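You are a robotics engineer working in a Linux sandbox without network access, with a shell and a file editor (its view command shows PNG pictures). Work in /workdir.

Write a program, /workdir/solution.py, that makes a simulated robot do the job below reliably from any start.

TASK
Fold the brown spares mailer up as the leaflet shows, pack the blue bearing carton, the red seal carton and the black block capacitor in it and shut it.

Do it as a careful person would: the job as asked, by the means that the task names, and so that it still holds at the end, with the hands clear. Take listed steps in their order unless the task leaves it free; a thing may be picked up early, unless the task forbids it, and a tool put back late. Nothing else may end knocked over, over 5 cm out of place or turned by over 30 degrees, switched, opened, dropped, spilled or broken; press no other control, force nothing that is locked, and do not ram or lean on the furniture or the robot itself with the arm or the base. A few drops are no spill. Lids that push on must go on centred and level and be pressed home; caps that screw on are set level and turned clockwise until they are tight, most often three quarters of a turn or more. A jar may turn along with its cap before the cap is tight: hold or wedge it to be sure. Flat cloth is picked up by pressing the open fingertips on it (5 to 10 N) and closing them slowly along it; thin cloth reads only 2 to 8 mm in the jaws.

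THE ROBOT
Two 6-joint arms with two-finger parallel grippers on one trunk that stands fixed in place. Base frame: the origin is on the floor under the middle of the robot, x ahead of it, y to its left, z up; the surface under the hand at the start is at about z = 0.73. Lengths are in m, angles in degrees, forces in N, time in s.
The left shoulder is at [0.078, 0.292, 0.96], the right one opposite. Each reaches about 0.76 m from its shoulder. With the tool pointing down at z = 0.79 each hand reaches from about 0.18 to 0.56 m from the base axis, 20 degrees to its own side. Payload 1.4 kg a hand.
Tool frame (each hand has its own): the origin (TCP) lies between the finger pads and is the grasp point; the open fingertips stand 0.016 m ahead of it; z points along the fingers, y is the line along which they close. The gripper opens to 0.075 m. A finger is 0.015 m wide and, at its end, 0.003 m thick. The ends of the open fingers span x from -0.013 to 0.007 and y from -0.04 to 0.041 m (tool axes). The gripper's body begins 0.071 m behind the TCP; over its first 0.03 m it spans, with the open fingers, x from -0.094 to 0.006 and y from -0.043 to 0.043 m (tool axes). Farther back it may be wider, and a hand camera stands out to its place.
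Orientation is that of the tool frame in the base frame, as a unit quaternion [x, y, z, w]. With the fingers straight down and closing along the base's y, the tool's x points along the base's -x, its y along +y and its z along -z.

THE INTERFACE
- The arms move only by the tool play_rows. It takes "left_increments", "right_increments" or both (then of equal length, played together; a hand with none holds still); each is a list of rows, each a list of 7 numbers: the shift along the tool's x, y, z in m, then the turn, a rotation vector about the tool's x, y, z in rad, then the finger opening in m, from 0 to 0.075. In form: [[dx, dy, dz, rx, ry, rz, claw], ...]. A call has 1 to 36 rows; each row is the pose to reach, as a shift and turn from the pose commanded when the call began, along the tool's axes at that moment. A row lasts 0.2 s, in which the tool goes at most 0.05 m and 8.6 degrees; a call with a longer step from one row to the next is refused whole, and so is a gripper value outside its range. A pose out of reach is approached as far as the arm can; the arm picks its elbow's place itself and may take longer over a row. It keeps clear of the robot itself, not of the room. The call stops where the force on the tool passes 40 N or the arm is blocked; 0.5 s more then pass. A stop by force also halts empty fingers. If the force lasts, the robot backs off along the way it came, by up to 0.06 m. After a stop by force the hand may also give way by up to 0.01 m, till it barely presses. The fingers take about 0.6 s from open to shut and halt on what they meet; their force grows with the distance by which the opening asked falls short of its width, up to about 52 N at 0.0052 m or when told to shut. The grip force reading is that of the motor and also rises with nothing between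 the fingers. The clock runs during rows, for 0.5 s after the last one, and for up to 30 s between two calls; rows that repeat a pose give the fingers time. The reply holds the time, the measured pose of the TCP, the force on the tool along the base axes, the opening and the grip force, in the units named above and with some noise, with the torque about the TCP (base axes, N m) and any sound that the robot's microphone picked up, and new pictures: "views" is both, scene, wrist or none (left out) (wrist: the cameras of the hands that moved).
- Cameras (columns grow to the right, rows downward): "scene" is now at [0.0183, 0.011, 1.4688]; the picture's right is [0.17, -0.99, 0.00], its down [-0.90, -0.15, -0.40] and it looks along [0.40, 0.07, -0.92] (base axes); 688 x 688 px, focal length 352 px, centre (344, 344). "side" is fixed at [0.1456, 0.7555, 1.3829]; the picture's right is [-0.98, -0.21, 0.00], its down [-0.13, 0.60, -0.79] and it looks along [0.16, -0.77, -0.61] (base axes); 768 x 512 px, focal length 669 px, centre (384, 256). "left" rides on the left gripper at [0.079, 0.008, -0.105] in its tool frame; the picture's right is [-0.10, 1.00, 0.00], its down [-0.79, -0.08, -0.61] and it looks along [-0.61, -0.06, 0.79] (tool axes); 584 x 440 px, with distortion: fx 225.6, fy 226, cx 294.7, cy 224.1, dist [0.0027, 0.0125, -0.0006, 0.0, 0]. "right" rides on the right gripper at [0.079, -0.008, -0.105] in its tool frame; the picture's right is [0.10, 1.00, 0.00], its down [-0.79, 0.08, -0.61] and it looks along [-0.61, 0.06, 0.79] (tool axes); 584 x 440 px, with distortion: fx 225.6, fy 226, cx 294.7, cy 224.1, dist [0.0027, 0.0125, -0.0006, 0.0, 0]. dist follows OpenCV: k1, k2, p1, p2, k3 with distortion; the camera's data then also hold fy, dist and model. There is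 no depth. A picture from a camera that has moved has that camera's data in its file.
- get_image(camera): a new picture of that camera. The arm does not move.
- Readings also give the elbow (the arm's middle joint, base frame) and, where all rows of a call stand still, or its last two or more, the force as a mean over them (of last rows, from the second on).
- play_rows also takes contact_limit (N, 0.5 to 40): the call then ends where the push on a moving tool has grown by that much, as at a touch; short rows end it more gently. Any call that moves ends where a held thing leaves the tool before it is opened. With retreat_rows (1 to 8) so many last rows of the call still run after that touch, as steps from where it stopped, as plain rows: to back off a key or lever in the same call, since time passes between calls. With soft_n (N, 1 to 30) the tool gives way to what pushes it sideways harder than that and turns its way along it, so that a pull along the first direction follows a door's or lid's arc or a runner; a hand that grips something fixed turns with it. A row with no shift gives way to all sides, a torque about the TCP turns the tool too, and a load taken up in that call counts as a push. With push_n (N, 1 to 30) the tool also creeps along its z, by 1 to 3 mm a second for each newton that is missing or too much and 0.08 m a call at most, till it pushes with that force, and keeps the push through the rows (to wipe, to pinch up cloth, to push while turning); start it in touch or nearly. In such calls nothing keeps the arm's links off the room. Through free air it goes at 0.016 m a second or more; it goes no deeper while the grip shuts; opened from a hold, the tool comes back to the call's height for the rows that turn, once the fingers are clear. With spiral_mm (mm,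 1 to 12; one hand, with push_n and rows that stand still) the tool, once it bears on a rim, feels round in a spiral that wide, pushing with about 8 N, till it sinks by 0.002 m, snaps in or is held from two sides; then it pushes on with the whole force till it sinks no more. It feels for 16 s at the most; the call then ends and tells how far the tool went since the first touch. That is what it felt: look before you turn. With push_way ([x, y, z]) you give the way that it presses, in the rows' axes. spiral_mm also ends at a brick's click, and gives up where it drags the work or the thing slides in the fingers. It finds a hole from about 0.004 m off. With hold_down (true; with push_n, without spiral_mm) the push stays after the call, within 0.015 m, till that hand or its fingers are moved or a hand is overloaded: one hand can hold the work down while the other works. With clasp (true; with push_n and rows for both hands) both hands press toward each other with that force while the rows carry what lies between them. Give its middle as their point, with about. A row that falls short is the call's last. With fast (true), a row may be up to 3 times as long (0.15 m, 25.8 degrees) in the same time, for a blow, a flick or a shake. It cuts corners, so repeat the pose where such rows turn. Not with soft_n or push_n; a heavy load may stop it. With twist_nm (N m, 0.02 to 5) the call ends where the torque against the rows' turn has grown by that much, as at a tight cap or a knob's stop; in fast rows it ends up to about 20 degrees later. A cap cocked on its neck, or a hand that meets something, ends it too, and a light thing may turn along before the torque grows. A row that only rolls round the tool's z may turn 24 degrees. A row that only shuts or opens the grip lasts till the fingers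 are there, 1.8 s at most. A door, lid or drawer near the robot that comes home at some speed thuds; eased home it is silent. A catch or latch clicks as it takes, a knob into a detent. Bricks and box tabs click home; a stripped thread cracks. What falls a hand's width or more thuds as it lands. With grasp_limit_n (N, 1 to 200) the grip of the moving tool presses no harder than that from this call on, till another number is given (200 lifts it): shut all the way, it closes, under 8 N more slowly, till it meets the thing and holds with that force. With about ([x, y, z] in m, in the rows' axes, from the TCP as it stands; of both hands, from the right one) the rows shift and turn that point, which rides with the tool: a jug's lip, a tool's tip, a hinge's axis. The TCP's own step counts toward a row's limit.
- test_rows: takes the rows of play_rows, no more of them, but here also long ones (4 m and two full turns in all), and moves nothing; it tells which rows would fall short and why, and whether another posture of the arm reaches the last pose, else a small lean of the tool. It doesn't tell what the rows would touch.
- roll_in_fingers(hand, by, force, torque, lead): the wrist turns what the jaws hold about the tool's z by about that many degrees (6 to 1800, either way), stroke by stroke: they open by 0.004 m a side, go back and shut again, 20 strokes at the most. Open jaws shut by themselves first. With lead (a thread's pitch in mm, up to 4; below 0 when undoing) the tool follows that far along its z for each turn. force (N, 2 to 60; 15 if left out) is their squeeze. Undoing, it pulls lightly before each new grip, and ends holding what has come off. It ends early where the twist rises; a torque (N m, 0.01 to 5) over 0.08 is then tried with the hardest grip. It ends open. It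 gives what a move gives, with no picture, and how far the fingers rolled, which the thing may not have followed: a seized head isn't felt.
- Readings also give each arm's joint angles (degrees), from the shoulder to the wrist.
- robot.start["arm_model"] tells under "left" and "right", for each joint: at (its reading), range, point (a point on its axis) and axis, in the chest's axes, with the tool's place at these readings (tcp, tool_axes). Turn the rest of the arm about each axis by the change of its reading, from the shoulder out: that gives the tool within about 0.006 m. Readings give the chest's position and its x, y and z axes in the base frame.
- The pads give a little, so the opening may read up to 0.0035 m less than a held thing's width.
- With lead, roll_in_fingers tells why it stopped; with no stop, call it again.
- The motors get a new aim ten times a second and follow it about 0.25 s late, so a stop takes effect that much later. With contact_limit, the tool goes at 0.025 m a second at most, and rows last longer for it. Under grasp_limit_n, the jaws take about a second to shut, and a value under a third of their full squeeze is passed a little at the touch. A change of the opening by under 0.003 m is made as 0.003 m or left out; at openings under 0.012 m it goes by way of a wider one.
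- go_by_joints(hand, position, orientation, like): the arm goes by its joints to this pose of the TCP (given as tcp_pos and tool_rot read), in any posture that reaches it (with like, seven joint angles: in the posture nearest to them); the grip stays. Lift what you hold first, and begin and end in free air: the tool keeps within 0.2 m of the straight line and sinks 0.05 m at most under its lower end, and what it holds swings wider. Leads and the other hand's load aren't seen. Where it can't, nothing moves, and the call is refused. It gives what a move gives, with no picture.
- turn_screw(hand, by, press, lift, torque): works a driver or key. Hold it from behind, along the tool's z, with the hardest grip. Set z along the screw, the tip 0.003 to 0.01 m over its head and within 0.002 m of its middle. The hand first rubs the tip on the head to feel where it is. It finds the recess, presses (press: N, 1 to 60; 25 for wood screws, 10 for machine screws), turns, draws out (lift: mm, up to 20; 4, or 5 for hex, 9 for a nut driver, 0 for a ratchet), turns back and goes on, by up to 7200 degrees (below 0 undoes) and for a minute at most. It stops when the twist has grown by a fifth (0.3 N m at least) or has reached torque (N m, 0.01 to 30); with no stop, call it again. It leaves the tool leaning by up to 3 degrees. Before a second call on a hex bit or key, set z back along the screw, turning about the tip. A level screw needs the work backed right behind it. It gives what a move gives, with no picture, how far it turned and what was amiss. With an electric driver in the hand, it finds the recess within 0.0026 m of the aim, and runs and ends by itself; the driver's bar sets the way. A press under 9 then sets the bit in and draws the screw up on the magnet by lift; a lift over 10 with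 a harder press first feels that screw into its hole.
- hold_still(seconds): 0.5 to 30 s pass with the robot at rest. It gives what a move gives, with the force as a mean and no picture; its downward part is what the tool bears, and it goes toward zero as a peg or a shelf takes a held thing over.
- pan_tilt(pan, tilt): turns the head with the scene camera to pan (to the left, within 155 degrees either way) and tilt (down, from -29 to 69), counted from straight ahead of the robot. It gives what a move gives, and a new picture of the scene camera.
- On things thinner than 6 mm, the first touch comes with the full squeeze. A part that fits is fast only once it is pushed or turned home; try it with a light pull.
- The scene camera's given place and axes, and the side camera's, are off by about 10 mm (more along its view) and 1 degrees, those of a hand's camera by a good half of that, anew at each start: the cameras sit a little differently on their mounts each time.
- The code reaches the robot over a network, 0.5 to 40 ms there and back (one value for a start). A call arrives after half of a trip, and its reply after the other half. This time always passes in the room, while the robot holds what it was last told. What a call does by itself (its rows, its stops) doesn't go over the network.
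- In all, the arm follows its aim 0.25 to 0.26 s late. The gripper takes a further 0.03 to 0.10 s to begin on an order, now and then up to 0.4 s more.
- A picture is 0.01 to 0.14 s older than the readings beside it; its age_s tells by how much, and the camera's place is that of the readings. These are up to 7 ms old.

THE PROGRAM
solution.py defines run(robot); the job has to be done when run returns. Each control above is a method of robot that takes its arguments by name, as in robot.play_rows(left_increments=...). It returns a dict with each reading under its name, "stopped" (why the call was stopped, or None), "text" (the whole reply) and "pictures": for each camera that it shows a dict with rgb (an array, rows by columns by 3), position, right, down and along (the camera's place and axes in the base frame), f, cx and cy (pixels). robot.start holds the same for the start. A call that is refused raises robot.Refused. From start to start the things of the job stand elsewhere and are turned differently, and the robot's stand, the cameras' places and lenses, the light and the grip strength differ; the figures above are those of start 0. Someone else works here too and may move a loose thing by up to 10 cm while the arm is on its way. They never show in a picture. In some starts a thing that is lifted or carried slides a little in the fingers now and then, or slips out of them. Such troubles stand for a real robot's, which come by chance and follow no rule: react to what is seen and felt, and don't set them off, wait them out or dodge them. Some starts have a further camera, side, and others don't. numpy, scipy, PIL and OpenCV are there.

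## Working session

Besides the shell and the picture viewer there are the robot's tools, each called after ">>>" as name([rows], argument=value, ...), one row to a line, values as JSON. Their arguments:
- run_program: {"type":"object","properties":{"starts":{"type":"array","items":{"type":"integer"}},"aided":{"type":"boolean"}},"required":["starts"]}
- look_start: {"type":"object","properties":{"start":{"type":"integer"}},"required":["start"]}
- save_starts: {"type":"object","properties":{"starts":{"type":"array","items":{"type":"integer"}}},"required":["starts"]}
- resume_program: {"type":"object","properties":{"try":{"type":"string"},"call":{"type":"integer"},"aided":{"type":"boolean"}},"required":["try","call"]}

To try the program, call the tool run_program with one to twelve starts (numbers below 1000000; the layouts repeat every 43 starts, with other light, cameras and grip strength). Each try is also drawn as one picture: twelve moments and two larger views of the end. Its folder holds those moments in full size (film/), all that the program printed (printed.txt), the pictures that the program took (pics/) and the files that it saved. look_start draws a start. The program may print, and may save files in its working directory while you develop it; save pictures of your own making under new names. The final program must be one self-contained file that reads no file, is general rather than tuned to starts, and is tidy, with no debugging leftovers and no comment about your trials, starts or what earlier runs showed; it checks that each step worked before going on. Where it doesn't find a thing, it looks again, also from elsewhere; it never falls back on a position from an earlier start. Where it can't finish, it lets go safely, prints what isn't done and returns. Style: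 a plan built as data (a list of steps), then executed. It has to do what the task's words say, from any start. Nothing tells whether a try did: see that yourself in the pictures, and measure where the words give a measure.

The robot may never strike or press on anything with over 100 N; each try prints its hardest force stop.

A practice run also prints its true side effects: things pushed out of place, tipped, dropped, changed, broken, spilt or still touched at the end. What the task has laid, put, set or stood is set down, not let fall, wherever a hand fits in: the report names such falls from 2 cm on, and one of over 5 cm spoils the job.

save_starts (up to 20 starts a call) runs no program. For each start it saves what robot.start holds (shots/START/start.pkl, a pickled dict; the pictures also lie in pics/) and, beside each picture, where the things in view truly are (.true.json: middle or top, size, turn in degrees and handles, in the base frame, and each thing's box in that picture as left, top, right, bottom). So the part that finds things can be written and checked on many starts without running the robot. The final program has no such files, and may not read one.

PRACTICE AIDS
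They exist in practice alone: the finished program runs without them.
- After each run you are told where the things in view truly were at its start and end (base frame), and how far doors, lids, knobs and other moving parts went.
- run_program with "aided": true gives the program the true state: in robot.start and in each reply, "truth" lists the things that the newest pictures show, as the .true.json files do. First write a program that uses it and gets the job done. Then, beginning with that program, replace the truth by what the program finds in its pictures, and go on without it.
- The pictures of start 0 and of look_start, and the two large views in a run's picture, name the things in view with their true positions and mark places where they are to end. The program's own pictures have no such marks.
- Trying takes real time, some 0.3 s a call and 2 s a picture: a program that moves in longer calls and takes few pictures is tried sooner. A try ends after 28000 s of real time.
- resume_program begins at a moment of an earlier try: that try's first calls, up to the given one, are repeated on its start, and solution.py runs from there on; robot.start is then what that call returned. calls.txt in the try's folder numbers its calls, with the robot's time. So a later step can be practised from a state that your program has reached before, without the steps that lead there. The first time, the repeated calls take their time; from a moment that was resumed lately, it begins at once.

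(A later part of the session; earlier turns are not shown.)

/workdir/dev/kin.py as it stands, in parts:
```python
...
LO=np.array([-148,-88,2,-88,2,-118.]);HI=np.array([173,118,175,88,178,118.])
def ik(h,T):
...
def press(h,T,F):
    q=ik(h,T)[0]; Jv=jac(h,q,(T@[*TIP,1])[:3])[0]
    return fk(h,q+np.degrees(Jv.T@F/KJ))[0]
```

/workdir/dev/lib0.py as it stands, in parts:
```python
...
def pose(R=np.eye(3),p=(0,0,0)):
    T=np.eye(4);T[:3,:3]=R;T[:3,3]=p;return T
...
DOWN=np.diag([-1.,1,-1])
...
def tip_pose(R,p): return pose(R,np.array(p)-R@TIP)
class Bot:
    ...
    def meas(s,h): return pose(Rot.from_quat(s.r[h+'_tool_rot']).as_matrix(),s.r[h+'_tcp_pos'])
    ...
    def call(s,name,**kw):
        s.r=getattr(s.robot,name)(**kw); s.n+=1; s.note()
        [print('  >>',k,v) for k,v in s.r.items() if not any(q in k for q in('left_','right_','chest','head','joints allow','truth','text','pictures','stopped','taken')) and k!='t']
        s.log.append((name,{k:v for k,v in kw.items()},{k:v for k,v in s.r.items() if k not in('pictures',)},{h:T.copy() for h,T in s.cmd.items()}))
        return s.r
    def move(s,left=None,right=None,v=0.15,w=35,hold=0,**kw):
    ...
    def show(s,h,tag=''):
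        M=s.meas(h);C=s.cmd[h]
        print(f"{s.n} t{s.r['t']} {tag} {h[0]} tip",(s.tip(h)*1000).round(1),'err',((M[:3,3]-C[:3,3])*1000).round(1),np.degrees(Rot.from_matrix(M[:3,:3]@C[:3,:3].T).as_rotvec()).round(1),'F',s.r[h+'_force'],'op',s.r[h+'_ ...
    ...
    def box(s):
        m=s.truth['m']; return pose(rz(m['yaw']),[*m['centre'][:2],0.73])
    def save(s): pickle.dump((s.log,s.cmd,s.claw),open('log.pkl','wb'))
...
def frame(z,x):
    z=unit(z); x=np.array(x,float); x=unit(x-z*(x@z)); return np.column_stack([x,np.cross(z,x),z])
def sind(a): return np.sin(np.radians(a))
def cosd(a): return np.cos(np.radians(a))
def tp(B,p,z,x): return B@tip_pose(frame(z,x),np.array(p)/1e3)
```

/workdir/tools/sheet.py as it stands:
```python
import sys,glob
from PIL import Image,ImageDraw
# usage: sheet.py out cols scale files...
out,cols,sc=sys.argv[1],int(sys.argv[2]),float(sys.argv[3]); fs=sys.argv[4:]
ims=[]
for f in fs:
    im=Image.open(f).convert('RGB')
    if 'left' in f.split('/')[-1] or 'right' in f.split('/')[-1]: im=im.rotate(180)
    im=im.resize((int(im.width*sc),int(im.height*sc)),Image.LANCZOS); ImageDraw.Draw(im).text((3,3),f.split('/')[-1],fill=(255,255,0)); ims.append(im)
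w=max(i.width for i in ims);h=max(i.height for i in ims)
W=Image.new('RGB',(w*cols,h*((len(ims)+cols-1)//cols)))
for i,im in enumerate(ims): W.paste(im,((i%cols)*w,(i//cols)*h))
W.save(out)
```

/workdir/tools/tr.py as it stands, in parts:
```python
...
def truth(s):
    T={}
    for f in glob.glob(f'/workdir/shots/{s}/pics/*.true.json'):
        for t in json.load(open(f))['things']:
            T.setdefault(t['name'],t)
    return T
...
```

View /tmp/v/a.png

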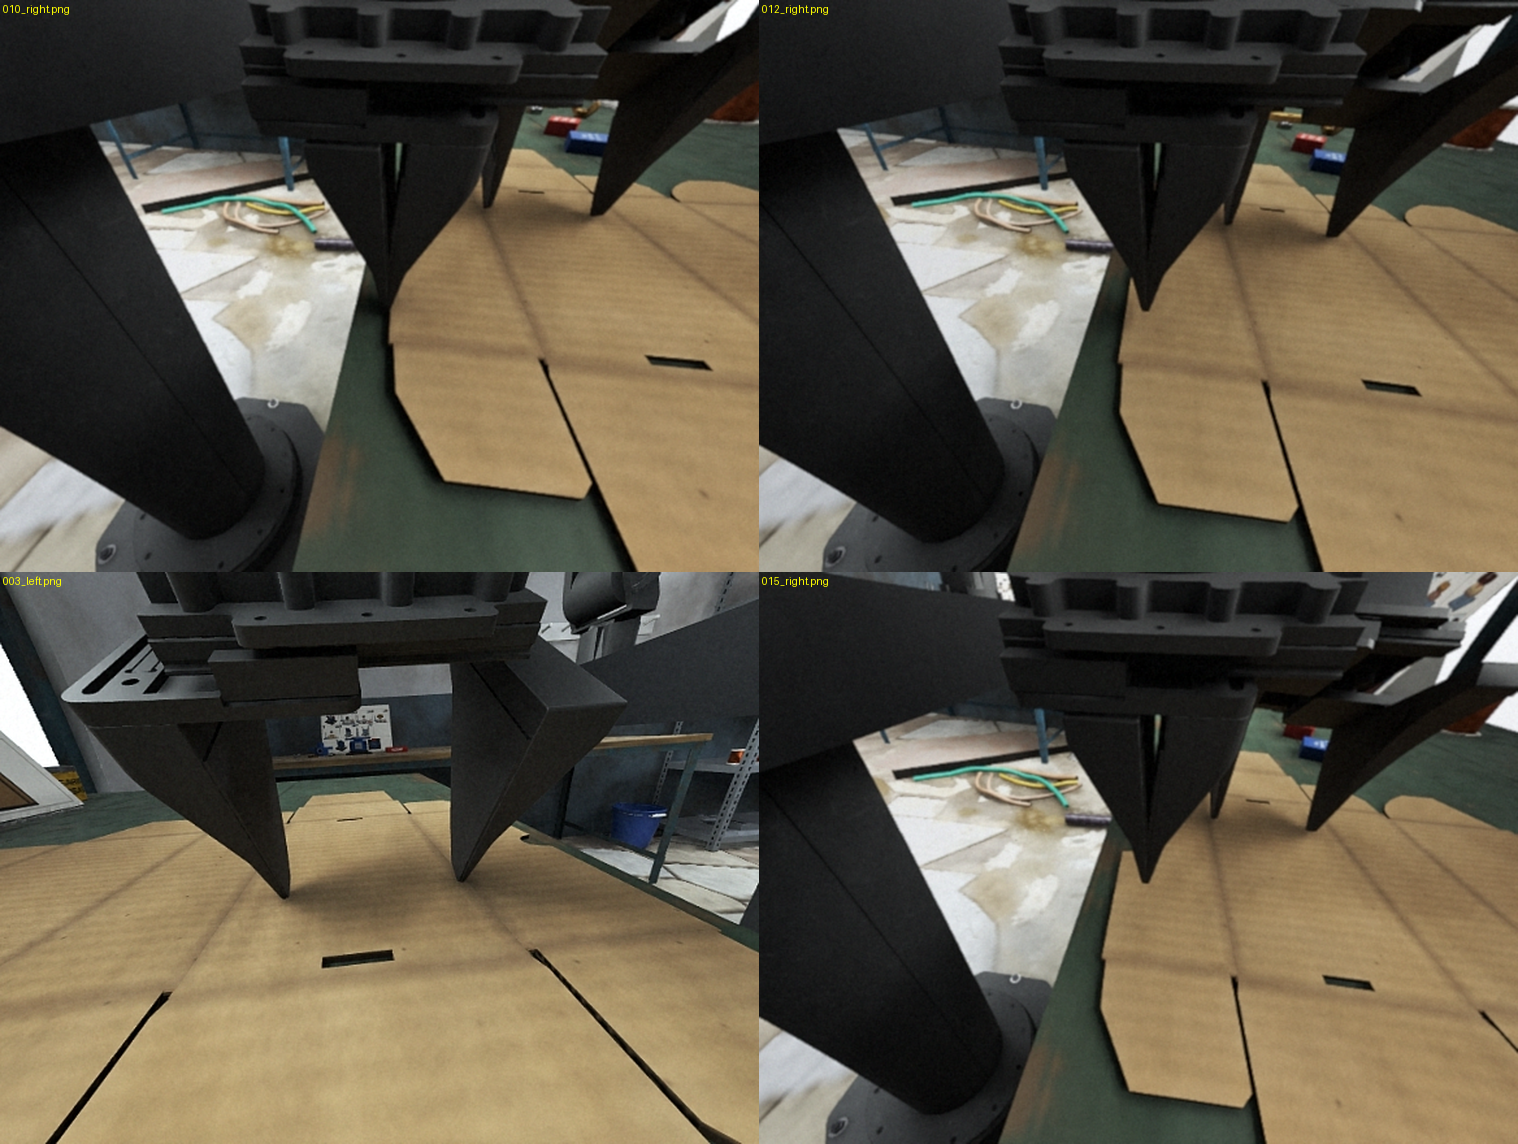

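View /workdir/runs/012_start29/film.png

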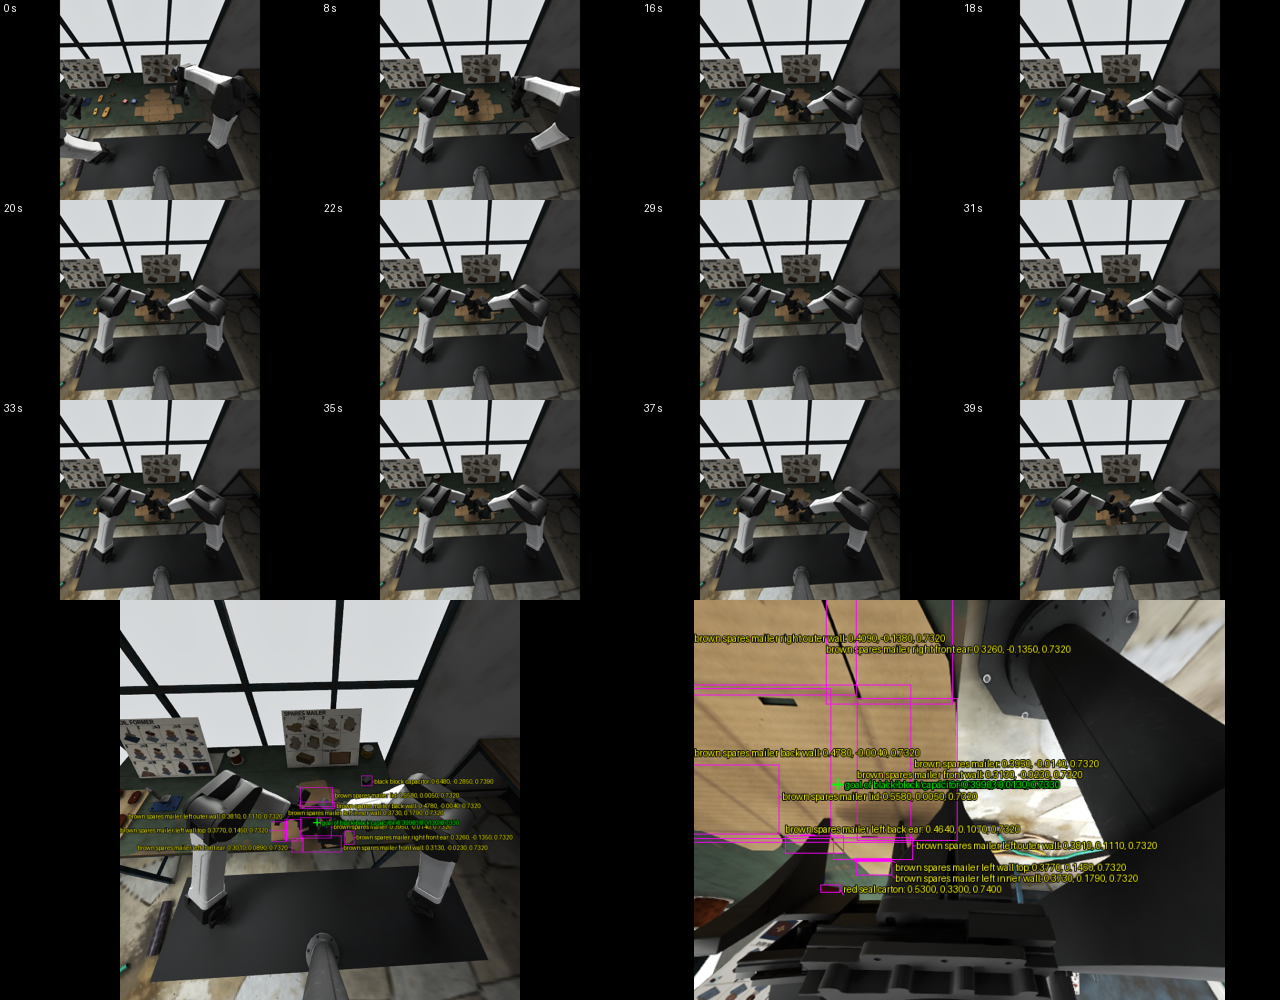

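```bash
cd /workdir && cat > dev/e4.py <<'EOF'
def fp(B,p,z,x,side,op):
    R=frame(z,x); return B@pose(R,np.array(p)/1e3-R@np.array([0,side*op/2,0.016]))
def run(robot):
    b=Bot(robot); B=b.box()
    b.move(left=(tip_pose(DOWN,[.3,.25,.9]),0.0),right=(tip_pose(DOWN,[.3,-.25,.9]),0.075),views='scene')
    z=(sind(35),sind(10),-cosd(35)); x=(-1,0,0)
    b.move(left=tp(B,(-30,15,40),z,x))
    b.move(left=press('left',tp(B,(-30,15,5),z,x),np.array([0,0,-16])),v=.05,views='scene'); b.show('left')
    def fw(): return b.truth.get('m front wall',{}).get('now')
    op=.075
    for t,F in ((20,4),(5,5),(30,6)):
        print('tilt',t,'F',F); B=b.box()
        z=(-sind(10),sind(t),-cosd(t)); x=(1,0,0)
        T=lambda y,zz:fp(B,(60,y,zz),z,x,1,op)
        b.move(right=T(-123,40)); b.move(right=T(-123,8))
        b.move(right=T(-123,-1),v=.02,hold=2); b.show('right')
        z0=((b.meas('right')@[0,op/2,.016,1])[2]-.73)*1e3+0.2; print(z0)
        def arc(a,R,F,Fz=0): return press('right',T(-51.6-R*cosd(a),z0+R*sind(a)),B[:3,:3]@[0,F*cosd(a),-F*sind(a)-Fz])
        b.move(right=[arc(0,63,0,1.5),arc(0,63,F,1.5)],v=.02,hold=1); b.show('right')
        for a in (3,6,10,15,20,30):
            b.move(right=arc(a,63,F),v=.03,views='both' if a in(6,20) else 'scene',hold=1); b.show('right',(a,fw()))
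            if a>=10 and fw()<3: break
        if fw()>15: break
        b.move(right=T(-140,40),views='scene')
    else:
        b.save(); return
    b.move(right=[arc(30,63,0),arc(30,75,0)],v=.03,views='scene'); print('rest after 30',fw())
    b.call('hold_still',seconds=4); b.call('get_image',camera='scene'); print('later',fw())
    b.save()
EOF
cat dev/lib0.py dev/kin.py dev/e4.py > solution.py
```

```text
(no output)
```

>>> run_program(starts=[29], aided=true)

```text
start 29: the program ran to its end; ended at 41 s after 27 calls; force stops 2, the hardest at 43 N; side effects: none; picture: runs/013_start29/film.png
truly, at the start (base frame, m): brown spares mailer middle [0.42, -0.002, 0.731], turned -89.0 degrees; blue bearing carton middle [0.528, 0.243, 0.738], turned 72.0 degrees; brown spares mailer inside top [0.424, -0.002, 0.733], turned -89.0 degrees; red seal carton middle [0.53, 0.33, 0.74], turned -118.0 degrees; black block capacitor middle [0.648, -0.285, 0.739], turned 131.0 degrees; brown spares mailer right front ear middle [0.341, -0.116, 0.731], turned to -0.0 degrees (shut 90.0, open 0.0); brown spares mailer right wall top middle [0.424, -0.161, 0.731], turned to -0.0 degrees (shut 90.0, open 0.0); brown spares mailer right outer wall middle [0.423, -0.127, 0.731], turned to -0.0 degrees (shut 90.0, open 0.0); brown spares mailer right inner wall middle [0.425, -0.195, 0.731], turned to -0.0 degrees (shut 90.0, open 0.0); brown spares mailer right back ear middle [0.504, -0.112, 0.731], turned to 0.0 degrees (shut 90.0, open 0.0); brown spares mailer front wall middle [0.337, -0.004, 0.731], turned to 0.0 degrees (shut 90.0, open 0.0); brown spares mailer back wall middle [0.503, 0.001, 0.731], turned to -0.0 degrees (shut 90.0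, open 0.0); brown spares mailer right lid wing middle [0.587, -0.102, 0.731], turned to 0.0 degrees (shut 90.0, open 0.0); large former block middle [0.42, 0.49, 0.736], turned -8.0 degrees; brown spares mailer left front ear middle [0.335, 0.109, 0.731], turned to -0.0 degrees (shut 90.0, open 0.0); brown spares mailer lid middle [0.584, 0.003, 0.731], turned to -0.0 degrees (shut 90.0, open 0.0)
truly, at the end (base frame, m): brown spares mailer middle [0.442, 0.009, 0.732], turned -88.0 degrees; blue bearing carton middle [0.528, 0.243, 0.738], turned 72.0 degrees; brown spares mailer inside top [0.446, 0.01, 0.733], turned -88.0 degrees; red seal carton middle [0.53, 0.33, 0.74], turned -118.0 degrees; black block capacitor middle [0.648, -0.285, 0.739], turned 131.0 degrees; brown spares mailer left outer wall middle [0.438, 0.134, 0.732], turned to 0.0 degrees (shut 90.0, open 0.0); brown spares mailer right front ear middle [0.364, -0.106, 0.732], turned to 0.0 degrees (shut 90.0, open 0.0); brown spares mailer front wall middle [0.359, 0.007, 0.732], turned to -0.0 degrees (shut 90.0, open 0.0); brown spares mailer left front ear middle [0.356, 0.119, 0.732], turned to 0.0 degrees (shut 90.0, open 0.0); brown spares mailer back wall middle [0.525, 0.012, 0.732], turned to -0.0 degrees (shut 90.0, open 0.0); brown spares mailer left back ear middle [0.519, 0.124, 0.732], turned to 0.0 degrees (shut 90.0, open 0.0); brown spares mailer left wall top middle [0.436, 0.169, 0.732], turned to -0.0 degrees (shut 90.0, open 0.0); brown spares mailer right outer wall middle [0.446, -0.116, 0.732], turned to 0.0 degrees (shut 90.0, open 0.0); brown spares mailer left inner wall middle [0.435, 0.203, 0.732], turned to -0.0 degrees (shut 90.0, open 0.0); brown spares mailer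 right wall top middle [0.447, -0.15, 0.732], turned to 0.0 degrees (shut 90.0, open 0.0); brown spares mailer lid middle [0.606, 0.015, 0.731], turned to 0.0 degrees (shut 90.0, open 0.0)
truly, parts that move: brown spares mailer right front ear turns from 90 (shut) to 0 (open) degrees: -0 at the start, -0 to -0 on the way, 0 at the end; brown spares mailer right wall top turns from 90 (shut) to 0 (open) degrees: -0 at the start, -0 to -0 on the way, 0 at the end; brown spares mailer right outer wall turns from 90 (shut) to 0 (open) degrees: -0 at the start, -0 to -0 on the way, 0 at the end; brown spares mailer right inner wall turns from 90 (shut) to 0 (open) degrees: -0 at the start, -0 to -0 on the way, 0 at the end; brown spares mailer right back ear turns from 90 (shut) to 0 (open) degrees: 0 at the start, 0 to 0 on the way, 0 at the end; brown spares mailer front wall turns from 90 (shut) to 0 (open) degrees: 0 at the start, 0 to 0 on the way, -0 at the end; brown spares mailer back wall turns from 90 (shut) to 0 (open) degrees: -0 at the start, -0 to -0 on the way, -0 at the end; brown spares mailer right lid wing turns from 90 (shut) to 0 (open) degrees: 0 at the start, 0 to 0 on the way, 0 at the end
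 at 40 N
8 t16.4 (3, 0.0) r tip [348.2 -63.6 758.9] err [-5.6 -3.3 -5.1] [-0.7  1.8  0.6] F [-3.0, -2.1, 3.1] op 0.0749
  >> stops so far 1, the hardest at 40 N
9 t17.3 (6, 0.0) r tip [348.2 -63.5 760.6] err [-5.5 -3.1 -6.5] [-0.8  1.6  0.5] F [-1.7, -0.3, -0.1] op 0.0749
  >> stops so far 1, the hardest at 40 N
10 t18.3 (10, 0.0) r tip [349.6 -62.  765. ] err [-4.4 -1.5 -6.3] [-0.4  1.2  0.5] F [0.3, -0.1, -0.6] op 0.0749
  >> stops so far 1, the hardest at 40 N
tilt 5 F 5
  >> stops so far 1, the hardest at 40 N
  >> stops so far 2, the hardest at 43 N
STOP stopped in row 2 (right hand): the force on the tool passed its limit at 43 N (the readings are from after the stop) (hand on the other arm); the commanded pose is now the measured one []
  >> stops so far 2, the hardest at 43 N
14 t24.5  r tip [339.5 -62.8 733.2] err [-2.7 -2.2  0.9] [-0.5  0.9 -0.2] F [-0.9, 0.0, 13.8] op 0.0749
0.6499619777942331
  >> stops so far 2, the hardest at 43 N
15 t26.7  r tip [342.3 -64.  732.7] err [-25.7  -7.9  -4.4] [-1.3  6.5 -1.3] F [-5.7, 0.0, 11.1] op 0.0749
  >> stops so far 2, the hardest at 43 N
16 t27.6 (3, 0.0) r tip [343.  -63.9 733.4] err [-25.9  -8.   -7.7] [-1.4  6.5 -1.2] F [-3.8, 0.6, 5.2] op 0.0749
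  >> stops so far 2, the hardest at 43 N
17 t28.6 (6, 0.0) r tip [346.8 -65.1 735. ] err [-22.4  -9.1  -9.2] [-1.6  5.3 -1.1] F [-3.7, 0.5, 0.1] op 0.0749
  >> stops so far 2, the hardest at 43 N
18 t29.6 (10, 0.0) r tip [355.1 -69.6 739.7] err [-14.9 -13.1  -8.6] [-2.8  3.1 -0.9] F [-0.4, -1.3, -4.6] op 0.0749
  >> stops so far 2, the hardest at 43 N
tilt 30 F 6
  >> stops so far 2, the hardest at 43 N
  >> stops so far 2, the hardest at 43 N
  >> stops so far 2, the hardest at 43 N
22 t34.6  r tip [350.3 -53.4 750.3] err [ 0.6 -1.6  2.5] [-1.1 -0.5 -0.4] F [-11.3, -1.6, 25.3] op 0.0746
1.4290582645660963
  >> stops so far 2, the hardest at 43 N
23 t36.7  r tip [353.4 -54.6 749.8] err [-16.5  -5.7  -7.9] [-1.5  4.5 -0.1] F [-17.5, -0.3, 28.2] op 0.0749
  >> stops so far 2, the hardest at 43 N
24 t37.7 (3, 0.0) r tip [353.2 -54.3 750.9] err [-18.4  -6.  -11.7] [-1.4  5.1 -0.2] F [-12.1, 1.5, 16.9] op 0.0749
  >> stops so far 2, the hardest at 43 N
25 t38.6 (6, -0.0) r tip [360.9 -55.1 753.9] err [-10.8  -6.6 -11.6] [-1.9  3.5  0.9] F [-4.6, -0.4, -0.1] op 0.0746
  >> stops so far 2, the hardest at 43 N
26 t39.6 (10, -0.0) r tip [361.5 -54.9 755.3] err [-10.   -6.1 -14. ] [-2.   3.1  0.8] F [-3.3, -1.0, -3.5] op 0.0746
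  >> stops so far 2, the hardest at 43 N
```

```bash
cd /workdir && head -20 runs/013_start29/printed.txt; cat runs/013_start29/calls.txt | head -12; ls runs/013_start29/film runs/013_start29/pics | tr '\n' ' '; python - <<'EOF'
import pickle
log,_,_=pickle.load(open('runs/013_start29/log.pkl','rb'))
for i in (3,4,5): print(log[i][2]['text'][:1500]); print()
EOF
```

```text
3 t7.9  l tip [414.7  43.8 727.8] err [ 5.4 -7.  13.2] [-2.  -0.7 -0.1] F [-7.9, 9.2, 30.8] op 0.0
tilt 20 F 4
  >> stops so far 1, the hardest at 40 N
STOP stopped in row 5 (right hand): the force on the tool passed its limit at 40 N (the readings are from after the stop) (hand on the other arm); the commanded pose is now the measured one []
6 t13.6  r tip [342.3 -61.6 756.9] err [0. 0. 0.] [0. 0. 0.] F [-10.6, -8.1, 14.2] op 0.0746
12.459034572407067
  >> stops so far 1, the hardest at 40 N
7 t15.4  r tip [348.  -63.1 756.9] err [-4.1 -2.3 -2.7] [-0.3  1.3  0.2] F [-11.8, -7.3, 13.1] op 0.0746
  >> stops so far 1, the hardest at 40 N
8 t16.4 (3, 0.0) r tip [348.2 -63.6 758.9] err [-5.6 -3.3 -5.1] [-0.7  1.8  0.6] F [-3.0, -2.1, 3.1] op 0.0749
  >> stops so far 1, the hardest at 40 N
9 t17.3 (6, 0.0) r tip [348.2 -63.5 760.6] err [-5.5 -3.1 -6.5] [-0.8  1.6  0.5] F [-1.7, -0.3, -0.1] op 0.0749
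  >> stops so far 1, the hardest at 40 N
10 t18.3 (10, 0.0) r tip [349.6 -62.  765. ] err [-4.4 -1.5 -6.3] [-0.4  1.2  0.5] F [0.3, -0.1, -0.6] op 0.0749
  >> stops so far 1, the hardest at 40 N
tilt 5 F 5
  >> stops so far 1, the hardest at 40 N
  >> stops so far 2, the hardest at 43 N
STOP stopped in row 2 (right hand): the force on the tool passed its limit at 43 N (the readings are from after the stop) (hand on the other arm); the commanded pose is now the measured one []
  >> stops so far 2, the hardest at 43 N
1 2.4 s play_rows
2 6.0 s play_rows
3 7.9 s play_rows
4 11.3 s play_rows
5 12.2 s play_rows
6 13.6 s play_rows
7 15.4 s play_rows
8 16.4 s play_rows
9 17.3 s play_rows
10 18.3 s play_rows
11 19.3 s play_rows
12 20.4 s play_rows
runs/013_start29/film: 00_0s.png 01_8s.png 02_14s.png 03_17s.png 04_19s.png 05_24s.png 06_29s.png 07_30s.png 08_37s.png 09_39s.png 10_40s.png 11_41s.png  runs/013_start29/pics: 000_left.json 000_left.png 000_right.json 000_right.png 000_scene.json 000_scene.png 000_side.json 000_side.png 001_scene.json 001_scene.png 003_scene.json 003_scene.png 009_scene.json 009_scene.png 010_right.json 010_right.png 010_scene.json 010_scene.png 011_scene.json 011_scene.png 012_scene.json 012_scene.png 018_scene.json 018_scene.png 019_right.json 019_right.png 019_scene.json 019_scene.png 020_scene.json 020_scene.png 021_scene.json 021_scene.png 027_scene.json 027_scene.png 028_right.json 028_right.png 028_scene.json 028_scene.png 029_scene.json 029_scene.png 030_scene.json 030_scene.png t: 11.3
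left_tcp_pos: [0.4128, 0.0518, 0.7415]
left_tool_rot: [0.681, 0.68, -0.143, 0.231]
left_force: [-6.6, 7.1, 29.2]
left_torque: [0.02, 0.03, -0.04]
left_opening: 0.0
left_finger_force: 40.6
left_joint angles: [31.3, 40.2, 0.0, 111.7, 4.8, 68.1, -54.2]
left_elbow: [0.2231, 0.2009, 1.1618]
right_tcp_pos: [0.3285, -0.0669, 0.798]
right_tool_rot: [0.708, -0.68, 0.061, -0.181]
right_force: [0.7, -0.7, 1.3]
right_torque: [-0.02, -0.01, -0.04]
right_opening: 0.0749
right_finger_force: 0.1
right_joint angles: [49.7, 21.9, 0.0, 126.3, 11.2, 98.2, -44.1]
right_elbow: [0.1368, -0.2099, 1.205]
right joints allow a turn about the tool's z of: [170.0, -70.0]
chest position: [-0.0006, -0.0001, 0.96]
chest axes: [[1.0, 0.0, 0.0006], [0.0, 1.0, -0.0001], [-0.0006, 0.0001, 1.0]]
head pan, tilt: [-3.5, 56.6]

t: 12.2
left_tcp_pos: [0.4133, 0.0515, 0.7419]
left_tool_rot: [0.678, 0.682, -0.147, 0.232]
left_force: [-5.1, 10.0, 29.0]
left_torque: [-0.61, 0.53, -0.12]
left_opening: 0.0
left_finger_force: 40.4
left_joint angles: [31.1, 40.2, 0.0, 111.7, 4.6, 67.6, -53.9]
left_elbow: [0.223, 0.202, 1.1619]
right_tcp_pos: [0.3301, -0.0659, 0.7704]
right_tool_rot: [0.703, -0.682, 0.066, -0.19]
right_force: [-12.8, -10.5, 17.5]
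right_torque: [2.37, -1.56, 0.68]
right_opening: 0.0746
right_finger_force: 0.1
right_joint angles: [49.8, 26.7, 0.0, 128.1, 3.6, 98.9, -43.5]
right_elbow: [0.1489, -0.1939, 1.1962]
right joints allow a turn about the tool's z of: [170.0, -70.0]
chest position: [-0.0008, -0.0, 0.9599]
chest axes: [[1.0, 0.0, 0.001], [0.0, 1.0, 0.0001], [-0.001, -0.0001, 1.0]]
head pan, tilt: [-3.5, 56.6]

t: 13.6
left_tcp_pos: [0.4155, 0.05, 0.7465]
left_tool_rot: [0.66, 0.694, -0.158, 0.239]
left_force: [-0.3, 5.8, 10.5]
left_mean force: [-1.49, 12.65, 28.1]
left_torque: [-0.38, 0.54, -0.08]
left_opening: 0.0
left_finger_force: 40.7
left_joint angles: [30.5, 39.8, 0.0, 111.6, 4.3, 66.5, -51.5]
left_elbow: [0.223, 0.2041, 1.1631]
right_tcp_pos: [0.3361, -0.0644, 0.7714]
right_tool_rot: [0.693, -0.687, 0.079, -0.204]
right_force: [-10.6, -8.1, 14.2]
right_mean force: [-21.18, -17.66, 29.06]
right_torque: [1.84, -1.33, 0.68]
right_opening: 0.0746
right_finger_force: 0.0
right_joint angles: [50.0, 27.1, 0.0, 128.3, 1.6, 100.7, -42.6]
right_elbow: [0.1501, -0.193, 1.1951]
right joints allow a turn about the tool's z of: [170.0, -70.0]
chest position: [-0.0004, -0.0002, 0.96]
chest axes: [[1.0, 0.0, 0.0004], [0.0, 1.0, 0.0001], [-0.0004, -0.0001, 1.0]]
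head pan, tilt: [-3.5, 56.6]
stops so far: 1, the hardest at 40 N
stopped in row 5 (right hand): the force on the tool passed its limit at 40 N (the readings are from after the stop) (hand on the other arm); the commanded pose is now the measured one
```

```bash
cd /workdir && python - <<'EOF'
from PIL import Image
import glob
fs=['runs/013_start29/pics/003_scene.png']+sorted(glob.glob('runs/013_start29/pics/*_scene.png'))[3:6]
W=Image.new('RGB',(1400,1000))
for i,f in enumerate(fs):
    im=Image.open(f).crop((200,220,480,420)).resize((700,500),Image.LANCZOS); W.paste(im,((i%2)*700,(i//2)*500))
W.save('/tmp/v/a.png'); print(fs)
EOF
```

```text
['runs/013_start29/pics/003_scene.png', 'runs/013_start29/pics/009_scene.png', 'runs/013_start29/pics/010_scene.png', 'runs/013_start29/pics/011_scene.png']
```

View /tmp/v/a.png

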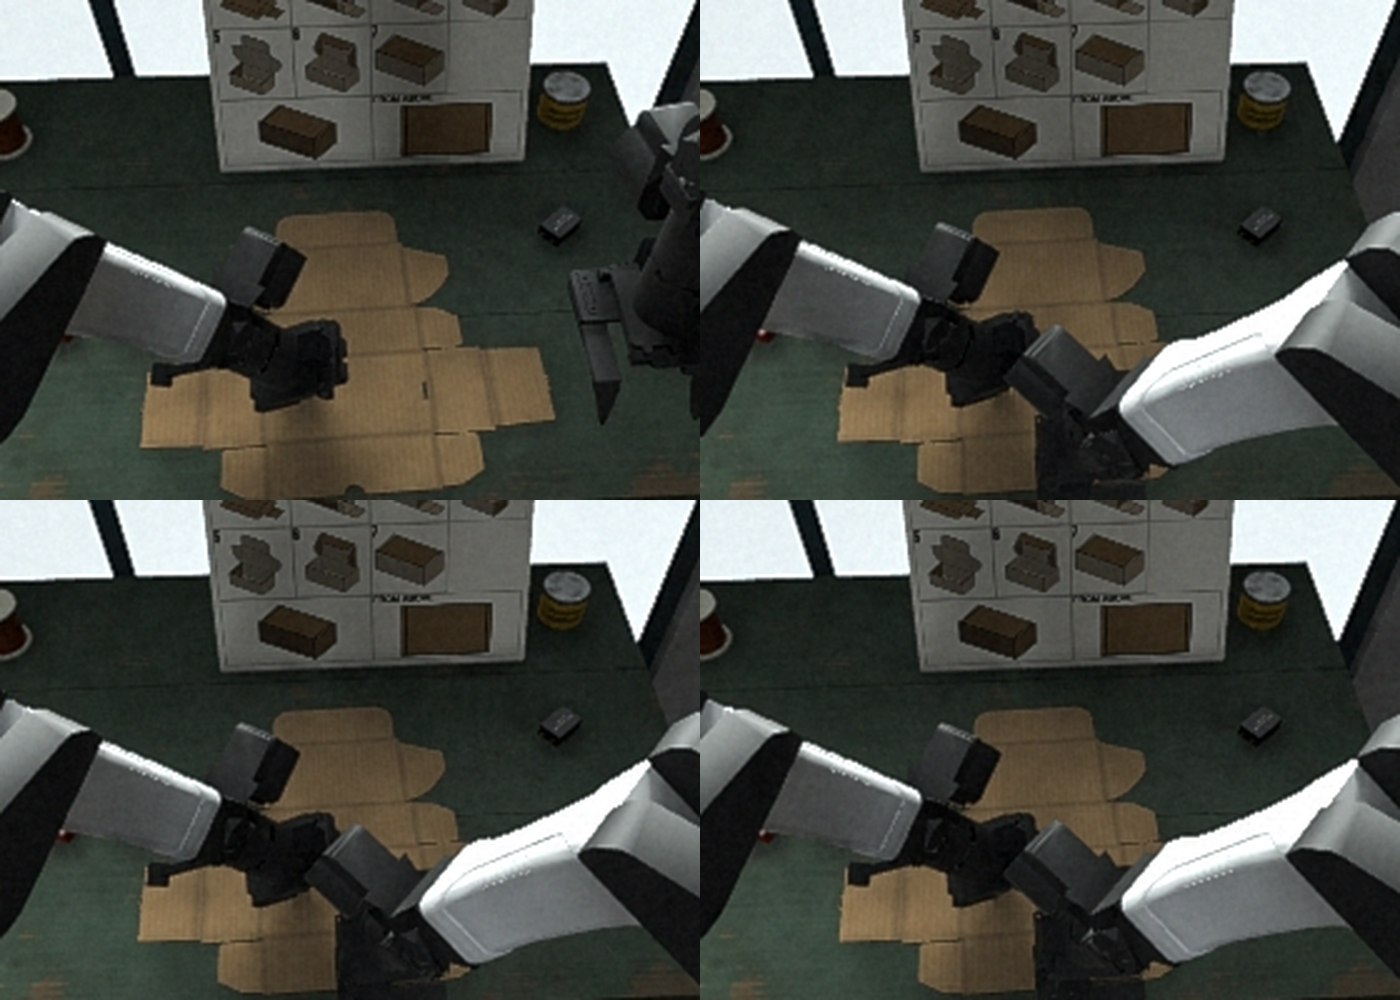

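```bash
cd /workdir && python tools/sheet.py /tmp/v/a.png 2 1.0 shots/{0,1,3,6,7,8}/pics/000_side.png
```

```text
(no output)
```

View /tmp/v/a.png

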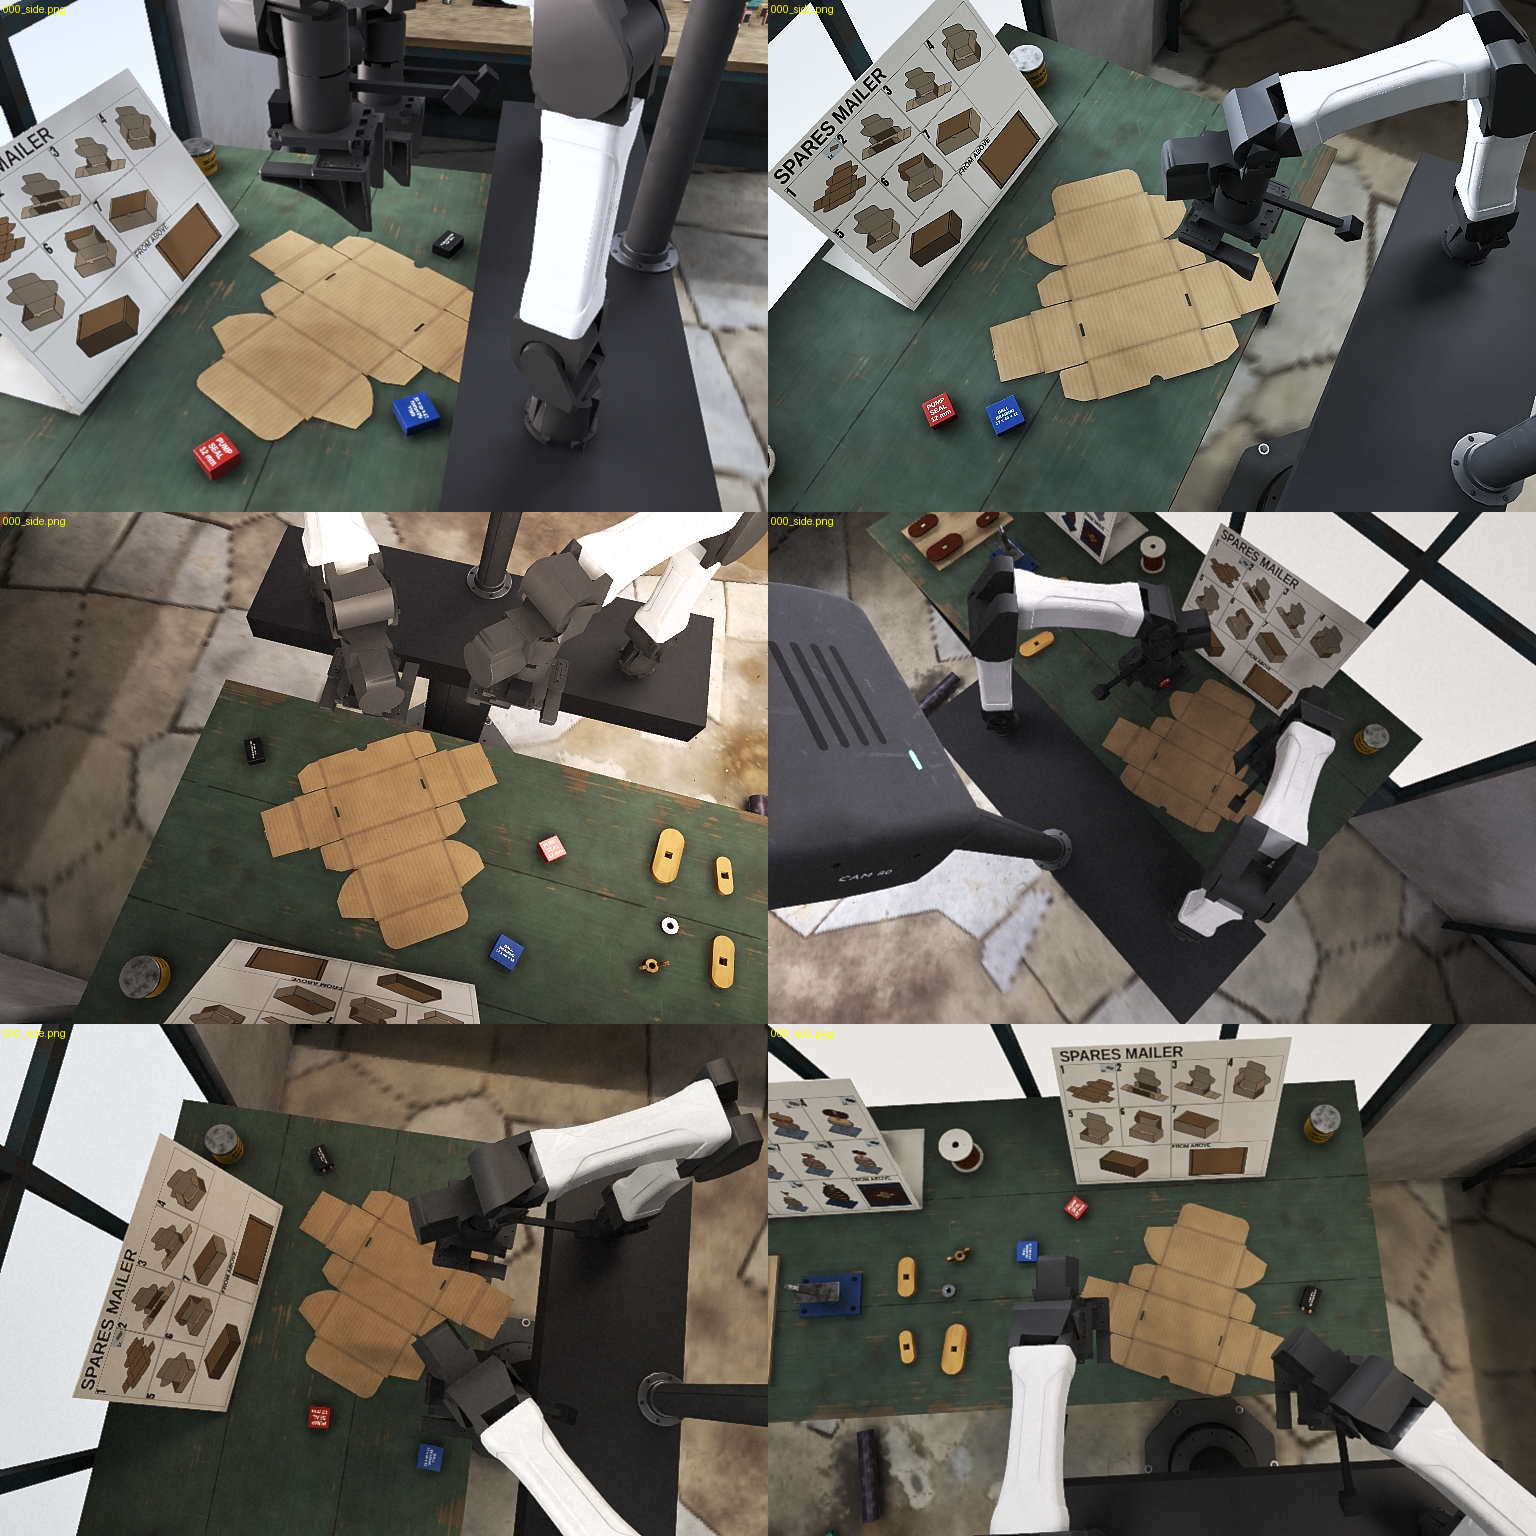

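```bash
cd /workdir && cat > dev/e5.py <<'EOF'
def run(robot):
    b=Bot(robot); out=[]
    b.move(left=(tip_pose(DOWN,[.25,.4,1.0]),0.0),right=(tip_pose(DOWN,[.3,-.25,1.0]),0.075))
    b.call('pan_tilt',pan=-12,tilt=8); bg=b.r['pictures']['scene']; out.append(('bg',bg,None,None,None))
    def T(a): return pose(frame((0,1,0),(sind(a),0,cosd(a))),[.27,0.03,1.44])
    ok=[a for a in range(-180,181,5) if (lambda q:(q>LO+3).all() and (q<HI-3).all())(ik('right',T(a))[0])]
    print(ok); a0=ok[len(ok)//2]
    M=T(a0); b.call('go_by_joints',hand='right',position=list(M[:3,3]),orientation=list(Rot.from_matrix(M[:3,:3]).as_quat())); b.cmd['right']=M
    ang=[a for a in ok if a%15==0]
    for op,aa in ((.075,ang),(0.0,ang[::-1])):
        for a in aa:
            b.move(right=(T(a),op),w=100,hold=2,views='scene')
            out.append((a,b.r['pictures']['scene'],b.meas('right'),b.r['right_joint angles'],op))
    pickle.dump(out,open('tt.pkl','wb'))
EOF
python - <<'EOF'
exec(open('dev/lib0.py').read()); exec(open('dev/kin.py').read())
def T(a): return pose(frame((0,1,0),(sind(a),0,cosd(a))),[.27,0.03,1.44])
for a in range(-180,181,30): print(a,ik('right',T(a)))
EOF
sed -i 's/w=100/w=42/' dev/e5.py; cat dev/lib0.py dev/kin.py dev/e5.py > solution.py
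```

```text
-180 (array([37.9373, 18.2018, 13.76  , 58.0382, 37.9373,  0.    ]), np.float64(0.5518113331383631))
-150 (array([35.1953, 20.1447, 13.76  , 56.0953, 35.1953, 30.    ]), np.float64(0.5520493903759425))
-120 (array([33.3985, 22.0615, 13.76  , 54.1785, 33.3985, 60.    ]), np.float64(0.5417673931125687))
-90 (array([32.7808, 23.4739, 13.76  , 52.7661, 32.7808, 90.    ]), np.float64(0.5233080066120515))
-60 (array([ 33.3985,  10.3319,  41.6616,  38.0066,  33.3985, 120.    ]), np.float64(0.5010787445501841))
-30 (array([ 35.1953,   2.4486,  56.4526,  31.0988,  35.1953, 150.    ]), np.float64(0.4808993133158821))
0 (array([ 37.9373,  -2.6365,  63.393 ,  29.2435,  37.9373, 180.    ]), np.float64(0.4686488529591612))
30 (array([  41.0626,   -4.9526,   63.6147,   31.3378,   41.0626, -150.    ]), np.float64(0.46822888242484506))
60 (array([  43.63  ,   -3.7763,   57.1104,   36.6659,   43.63  , -120.    ]), np.float64(0.47981319611246576))
90 (array([ 44.6348,   1.9467,  42.8622,  45.1911,  44.6348, -90.    ]), np.float64(0.49974774939200317))
120 (array([ 43.63  ,  15.9337,  13.76  ,  60.3063,  43.63  , -60.    ]), np.float64(0.5221615680645786))
150 (array([ 41.0626,  16.6813,  13.76  ,  59.5587,  41.0626, -30.    ]), np.float64(0.5410477485431228))
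180 (array([37.9373, 18.2018, 13.76  , 58.0382, 37.9373, -0.    ]), np.float64(0.5518113331383631))
```

```bash
cd /workdir && python - <<'EOF'
s=open('dev/e5.py').read()
s=s.replace('[.27,0.03,1.44]','[.26,0.03,1.37]').replace('tilt=8','tilt=18').replace('range(-180,181,5)','range(0,361,5)')
open('dev/e5.py','w').write(s)
exec(open('dev/lib0.py').read()); exec(open('dev/kin.py').read())
def T(a): return pose(frame((0,1,0),(sind(a),0,cosd(a))),[.26,0.03,1.37])
for a in range(60,301,30): print(a,ik('right',T(a)))
EOF
cat dev/lib0.py dev/kin.py dev/e5.py > solution.py
```

```text
60 (array([  45.3483,  -16.8991,   88.2293,   18.6698,   45.3483, -120.    ]), np.float64(0.4111206069563138))
90 (array([ 46.4164, -14.7504,  80.6921,  24.0584,  46.4164, -90.    ]), np.float64(0.43075245834166753))
120 (array([ 45.3483, -10.4577,  71.0881,  29.3696,  45.3483, -60.    ]), np.float64(0.45306087169841525))
150 (array([ 42.6196,  -5.0759,  61.5712,  33.5047,  42.6196, -30.    ]), np.float64(0.47203276891662643))
180 (array([39.3003, -0.2633, 55.096 , 35.1672, 39.3003, -0.    ]), np.float64(0.48308918661884953))
210 (array([36.3923,  2.1448, 54.6343, 33.2209, 36.3923, 30.    ]), np.float64(0.4838191236027857))
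240 (array([34.4895,  1.5488, 60.4019, 28.0492, 34.4895, 60.    ]), np.float64(0.4741417198811983))
270 (array([33.836 , -1.2221, 69.6079, 21.6142, 33.836 , 90.    ]), np.float64(0.45622015689907486))
300 (array([ 34.4895,  -5.2097,  79.2732,  15.9364,  34.4895, 120.    ]), np.float64(0.43424229472945247))
```

>>> run_program(starts=[0])

```text
start 0: the program ran to its end; ended at 48 s after 33 calls; force stops 0; side effects: none; picture: runs/014_start0/film.png
truly, at the start (base frame, m): brown spares mailer middle [0.31, 0.027, 0.731], turned -28.0 degrees; blue bearing carton middle [0.213, 0.225, 0.738], turned -56.0 degrees; brown spares mailer inside top [0.312, 0.031, 0.733], turned -28.0 degrees; red seal carton middle [0.424, 0.333, 0.74], turned 143.0 degrees; black block capacitor middle [0.219, -0.125, 0.739], turned -113.0 degrees; brown spares mailer front wall middle [0.271, -0.045, 0.731], turned to 0.0 degrees (shut 90.0, open 0.0); brown spares mailer left front ear middle [0.173, 0.009, 0.731], turned to -0.0 degrees (shut 90.0, open 0.0); brown spares mailer right front ear middle [0.37, -0.098, 0.731], turned to -0.0 degrees (shut 90.0, open 0.0); brown spares mailer left outer wall middle [0.2, 0.087, 0.731], turned to -0.0 degrees (shut 90.0, open 0.0); brown spares mailer back wall middle [0.35, 0.1, 0.731], turned to -0.0 degrees (shut 90.0, open 0.0); brown spares mailer right outer wall middle [0.42, -0.032, 0.731], turned to -0.0 degrees (shut 90.0, open 0.0); brown spares mailer left wall top middle [0.17, 0.104, 0.731], turned to -0.0 degrees (shut 90.0, open 0.0); brown spares mailer left back ear middle [0.25, 0.153, 0.731], turned to 0.0 degrees (shut 90.0, open 0.0); brown spares mailer right wall top middle [0.451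, -0.049, 0.731], turned to -0.0 degrees (shut 90.0, open 0.0); brown spares mailer right back ear middle [0.448, 0.045, 0.731], turned to 0.0 degrees (shut 90.0, open 0.0); brown spares mailer left inner wall middle [0.14, 0.12, 0.731], turned to -0.0 degrees (shut 90.0, open 0.0)
truly, at the end (base frame, m): brown spares mailer middle [0.31, 0.027, 0.731], turned -28.0 degrees; blue bearing carton middle [0.213, 0.225, 0.738], turned -56.0 degrees; brown spares mailer inside top [0.312, 0.031, 0.733], turned -28.0 degrees; red seal carton middle [0.424, 0.333, 0.74], turned 143.0 degrees; black block capacitor middle [0.219, -0.125, 0.739], turned -113.0 degrees; large former block middle [0.27, 0.54, 0.736], turned -8.0 degrees; brown spares mailer left lid wing middle [0.296, 0.222, 0.731], turned to 0.0 degrees (shut 90.0, open 0.0); steel clamp collar middle [0.395, 0.555, 0.735], turned -90.0 degrees; brown spares mailer tuck flap middle [0.426, 0.24, 0.731], turned to -0.0 degrees (shut 90.0, open 0.0); small former block middle [0.28, 0.64, 0.736], turned 8.0 degrees; brass wing nut middle [0.47, 0.53, 0.744], turned -65.0 degrees; brown spares mailer left back ear middle [0.25, 0.153, 0.731], turned to 0.0 degrees (shut 90.0, open 0.0); brown spares mailer lid middle [0.389, 0.172, 0.731], turned to -0.0 degrees (shut 90.0, open 0.0); medium former block middle [0.43, 0.645, 0.736], turned 0.0 degrees; brown spares mailer left inner wall middle [0.14, 0.12, 0.731], turned to -0.0 degrees (shut 90.0, open 0.0); brown spares mailer left wall top middle [0.17, 0.104, 0.731], turned to -0.0 degrees (shut 90.0, open 0.0)
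truly, parts that move: brown spares mailer front wall turns from 90 (shut) to 0 (open) degrees: 0 at the start, 0 to 0 on the way, 0 at the end; brown spares mailer left front ear turns from 90 (shut) to 0 (open) degrees: -0 at the start, -0 to -0 on the way, -0 at the end; brown spares mailer right front ear turns from 90 (shut) to 0 (open) degrees: -0 at the start, -0 to -0 on the way, -0 at the end; brown spares mailer left outer wall turns from 90 (shut) to 0 (open) degrees: -0 at the start, -0 to -0 on the way, -0 at the end; brown spares mailer back wall turns from 90 (shut) to 0 (open) degrees: -0 at the start, -0 to -0 on the way, -0 at the end; brown spares mailer right outer wall turns from 90 (shut) to 0 (open) degrees: -0 at the start, -0 to -0 on the way, -0 at the end; brown spares mailer left wall top turns from 90 (shut) to 0 (open) degrees: -0 at the start, -0 to -0 on the way, -0 at the end; brown spares mailer left back ear turns from 90 (shut) to 0 (open) degrees: 0 at the start, 0 to 0 on the way, 0 at the end
[70, 75, 80, 85, 90, 95, 100, 105, 110, 115, 120, 125, 130, 135, 140, 145, 150, 155, 160, 165, 170, 175, 180, 185, 190, 195, 200, 205, 210, 215, 220, 225, 230, 235, 240, 245, 250, 255, 260, 265, 270, 275, 280, 285, 290]
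```

```bash
cd /workdir && python - <<'EOF'
import pickle,numpy as np
from PIL import Image,ImageDraw
o=pickle.load(open('runs/014_start0/tt.pkl','rb'))
print([(i,x[0],x[4]) for i,x in enumerate(o)])
W=Image.new('RGB',(1600,1380))
for k,i in enumerate((2,5,8,14,17,23)):
    im=Image.fromarray(o[i][1]['rgb']).crop((170,200,688,498))
    a=np.asarray(im).astype(float)/255; im=Image.fromarray((a**.55*255).astype('uint8')).resize((800,460),Image.LANCZOS); ImageDraw.Draw(im).text((3,3),str((o[i][0],o[i][4])),fill=(255,0,0)); W.paste(im,((k%2)*800,(k//2)*460))
W.save('/tmp/v/a.png')
EOF
```

```text
[(0, 'bg', None), (1, 75, 0.075), (2, 90, 0.075), (3, 105, 0.075), (4, 120, 0.075), (5, 135, 0.075), (6, 150, 0.075), (7, 165, 0.075), (8, 180, 0.075), (9, 195, 0.075), (10, 210, 0.075), (11, 225, 0.075), (12, 240, 0.075), (13, 255, 0.075), (14, 270, 0.075), (15, 285, 0.075), (16, 285, 0.0), (17, 270, 0.0), (18, 255, 0.0), (19, 240, 0.0), (20, 225, 0.0), (21, 210, 0.0), (22, 195, 0.0), (23, 180, 0.0), (24, 165, 0.0), (25, 150, 0.0), (26, 135, 0.0), (27, 120, 0.0), (28, 105, 0.0), (29, 90, 0.0), (30, 75, 0.0)]
```

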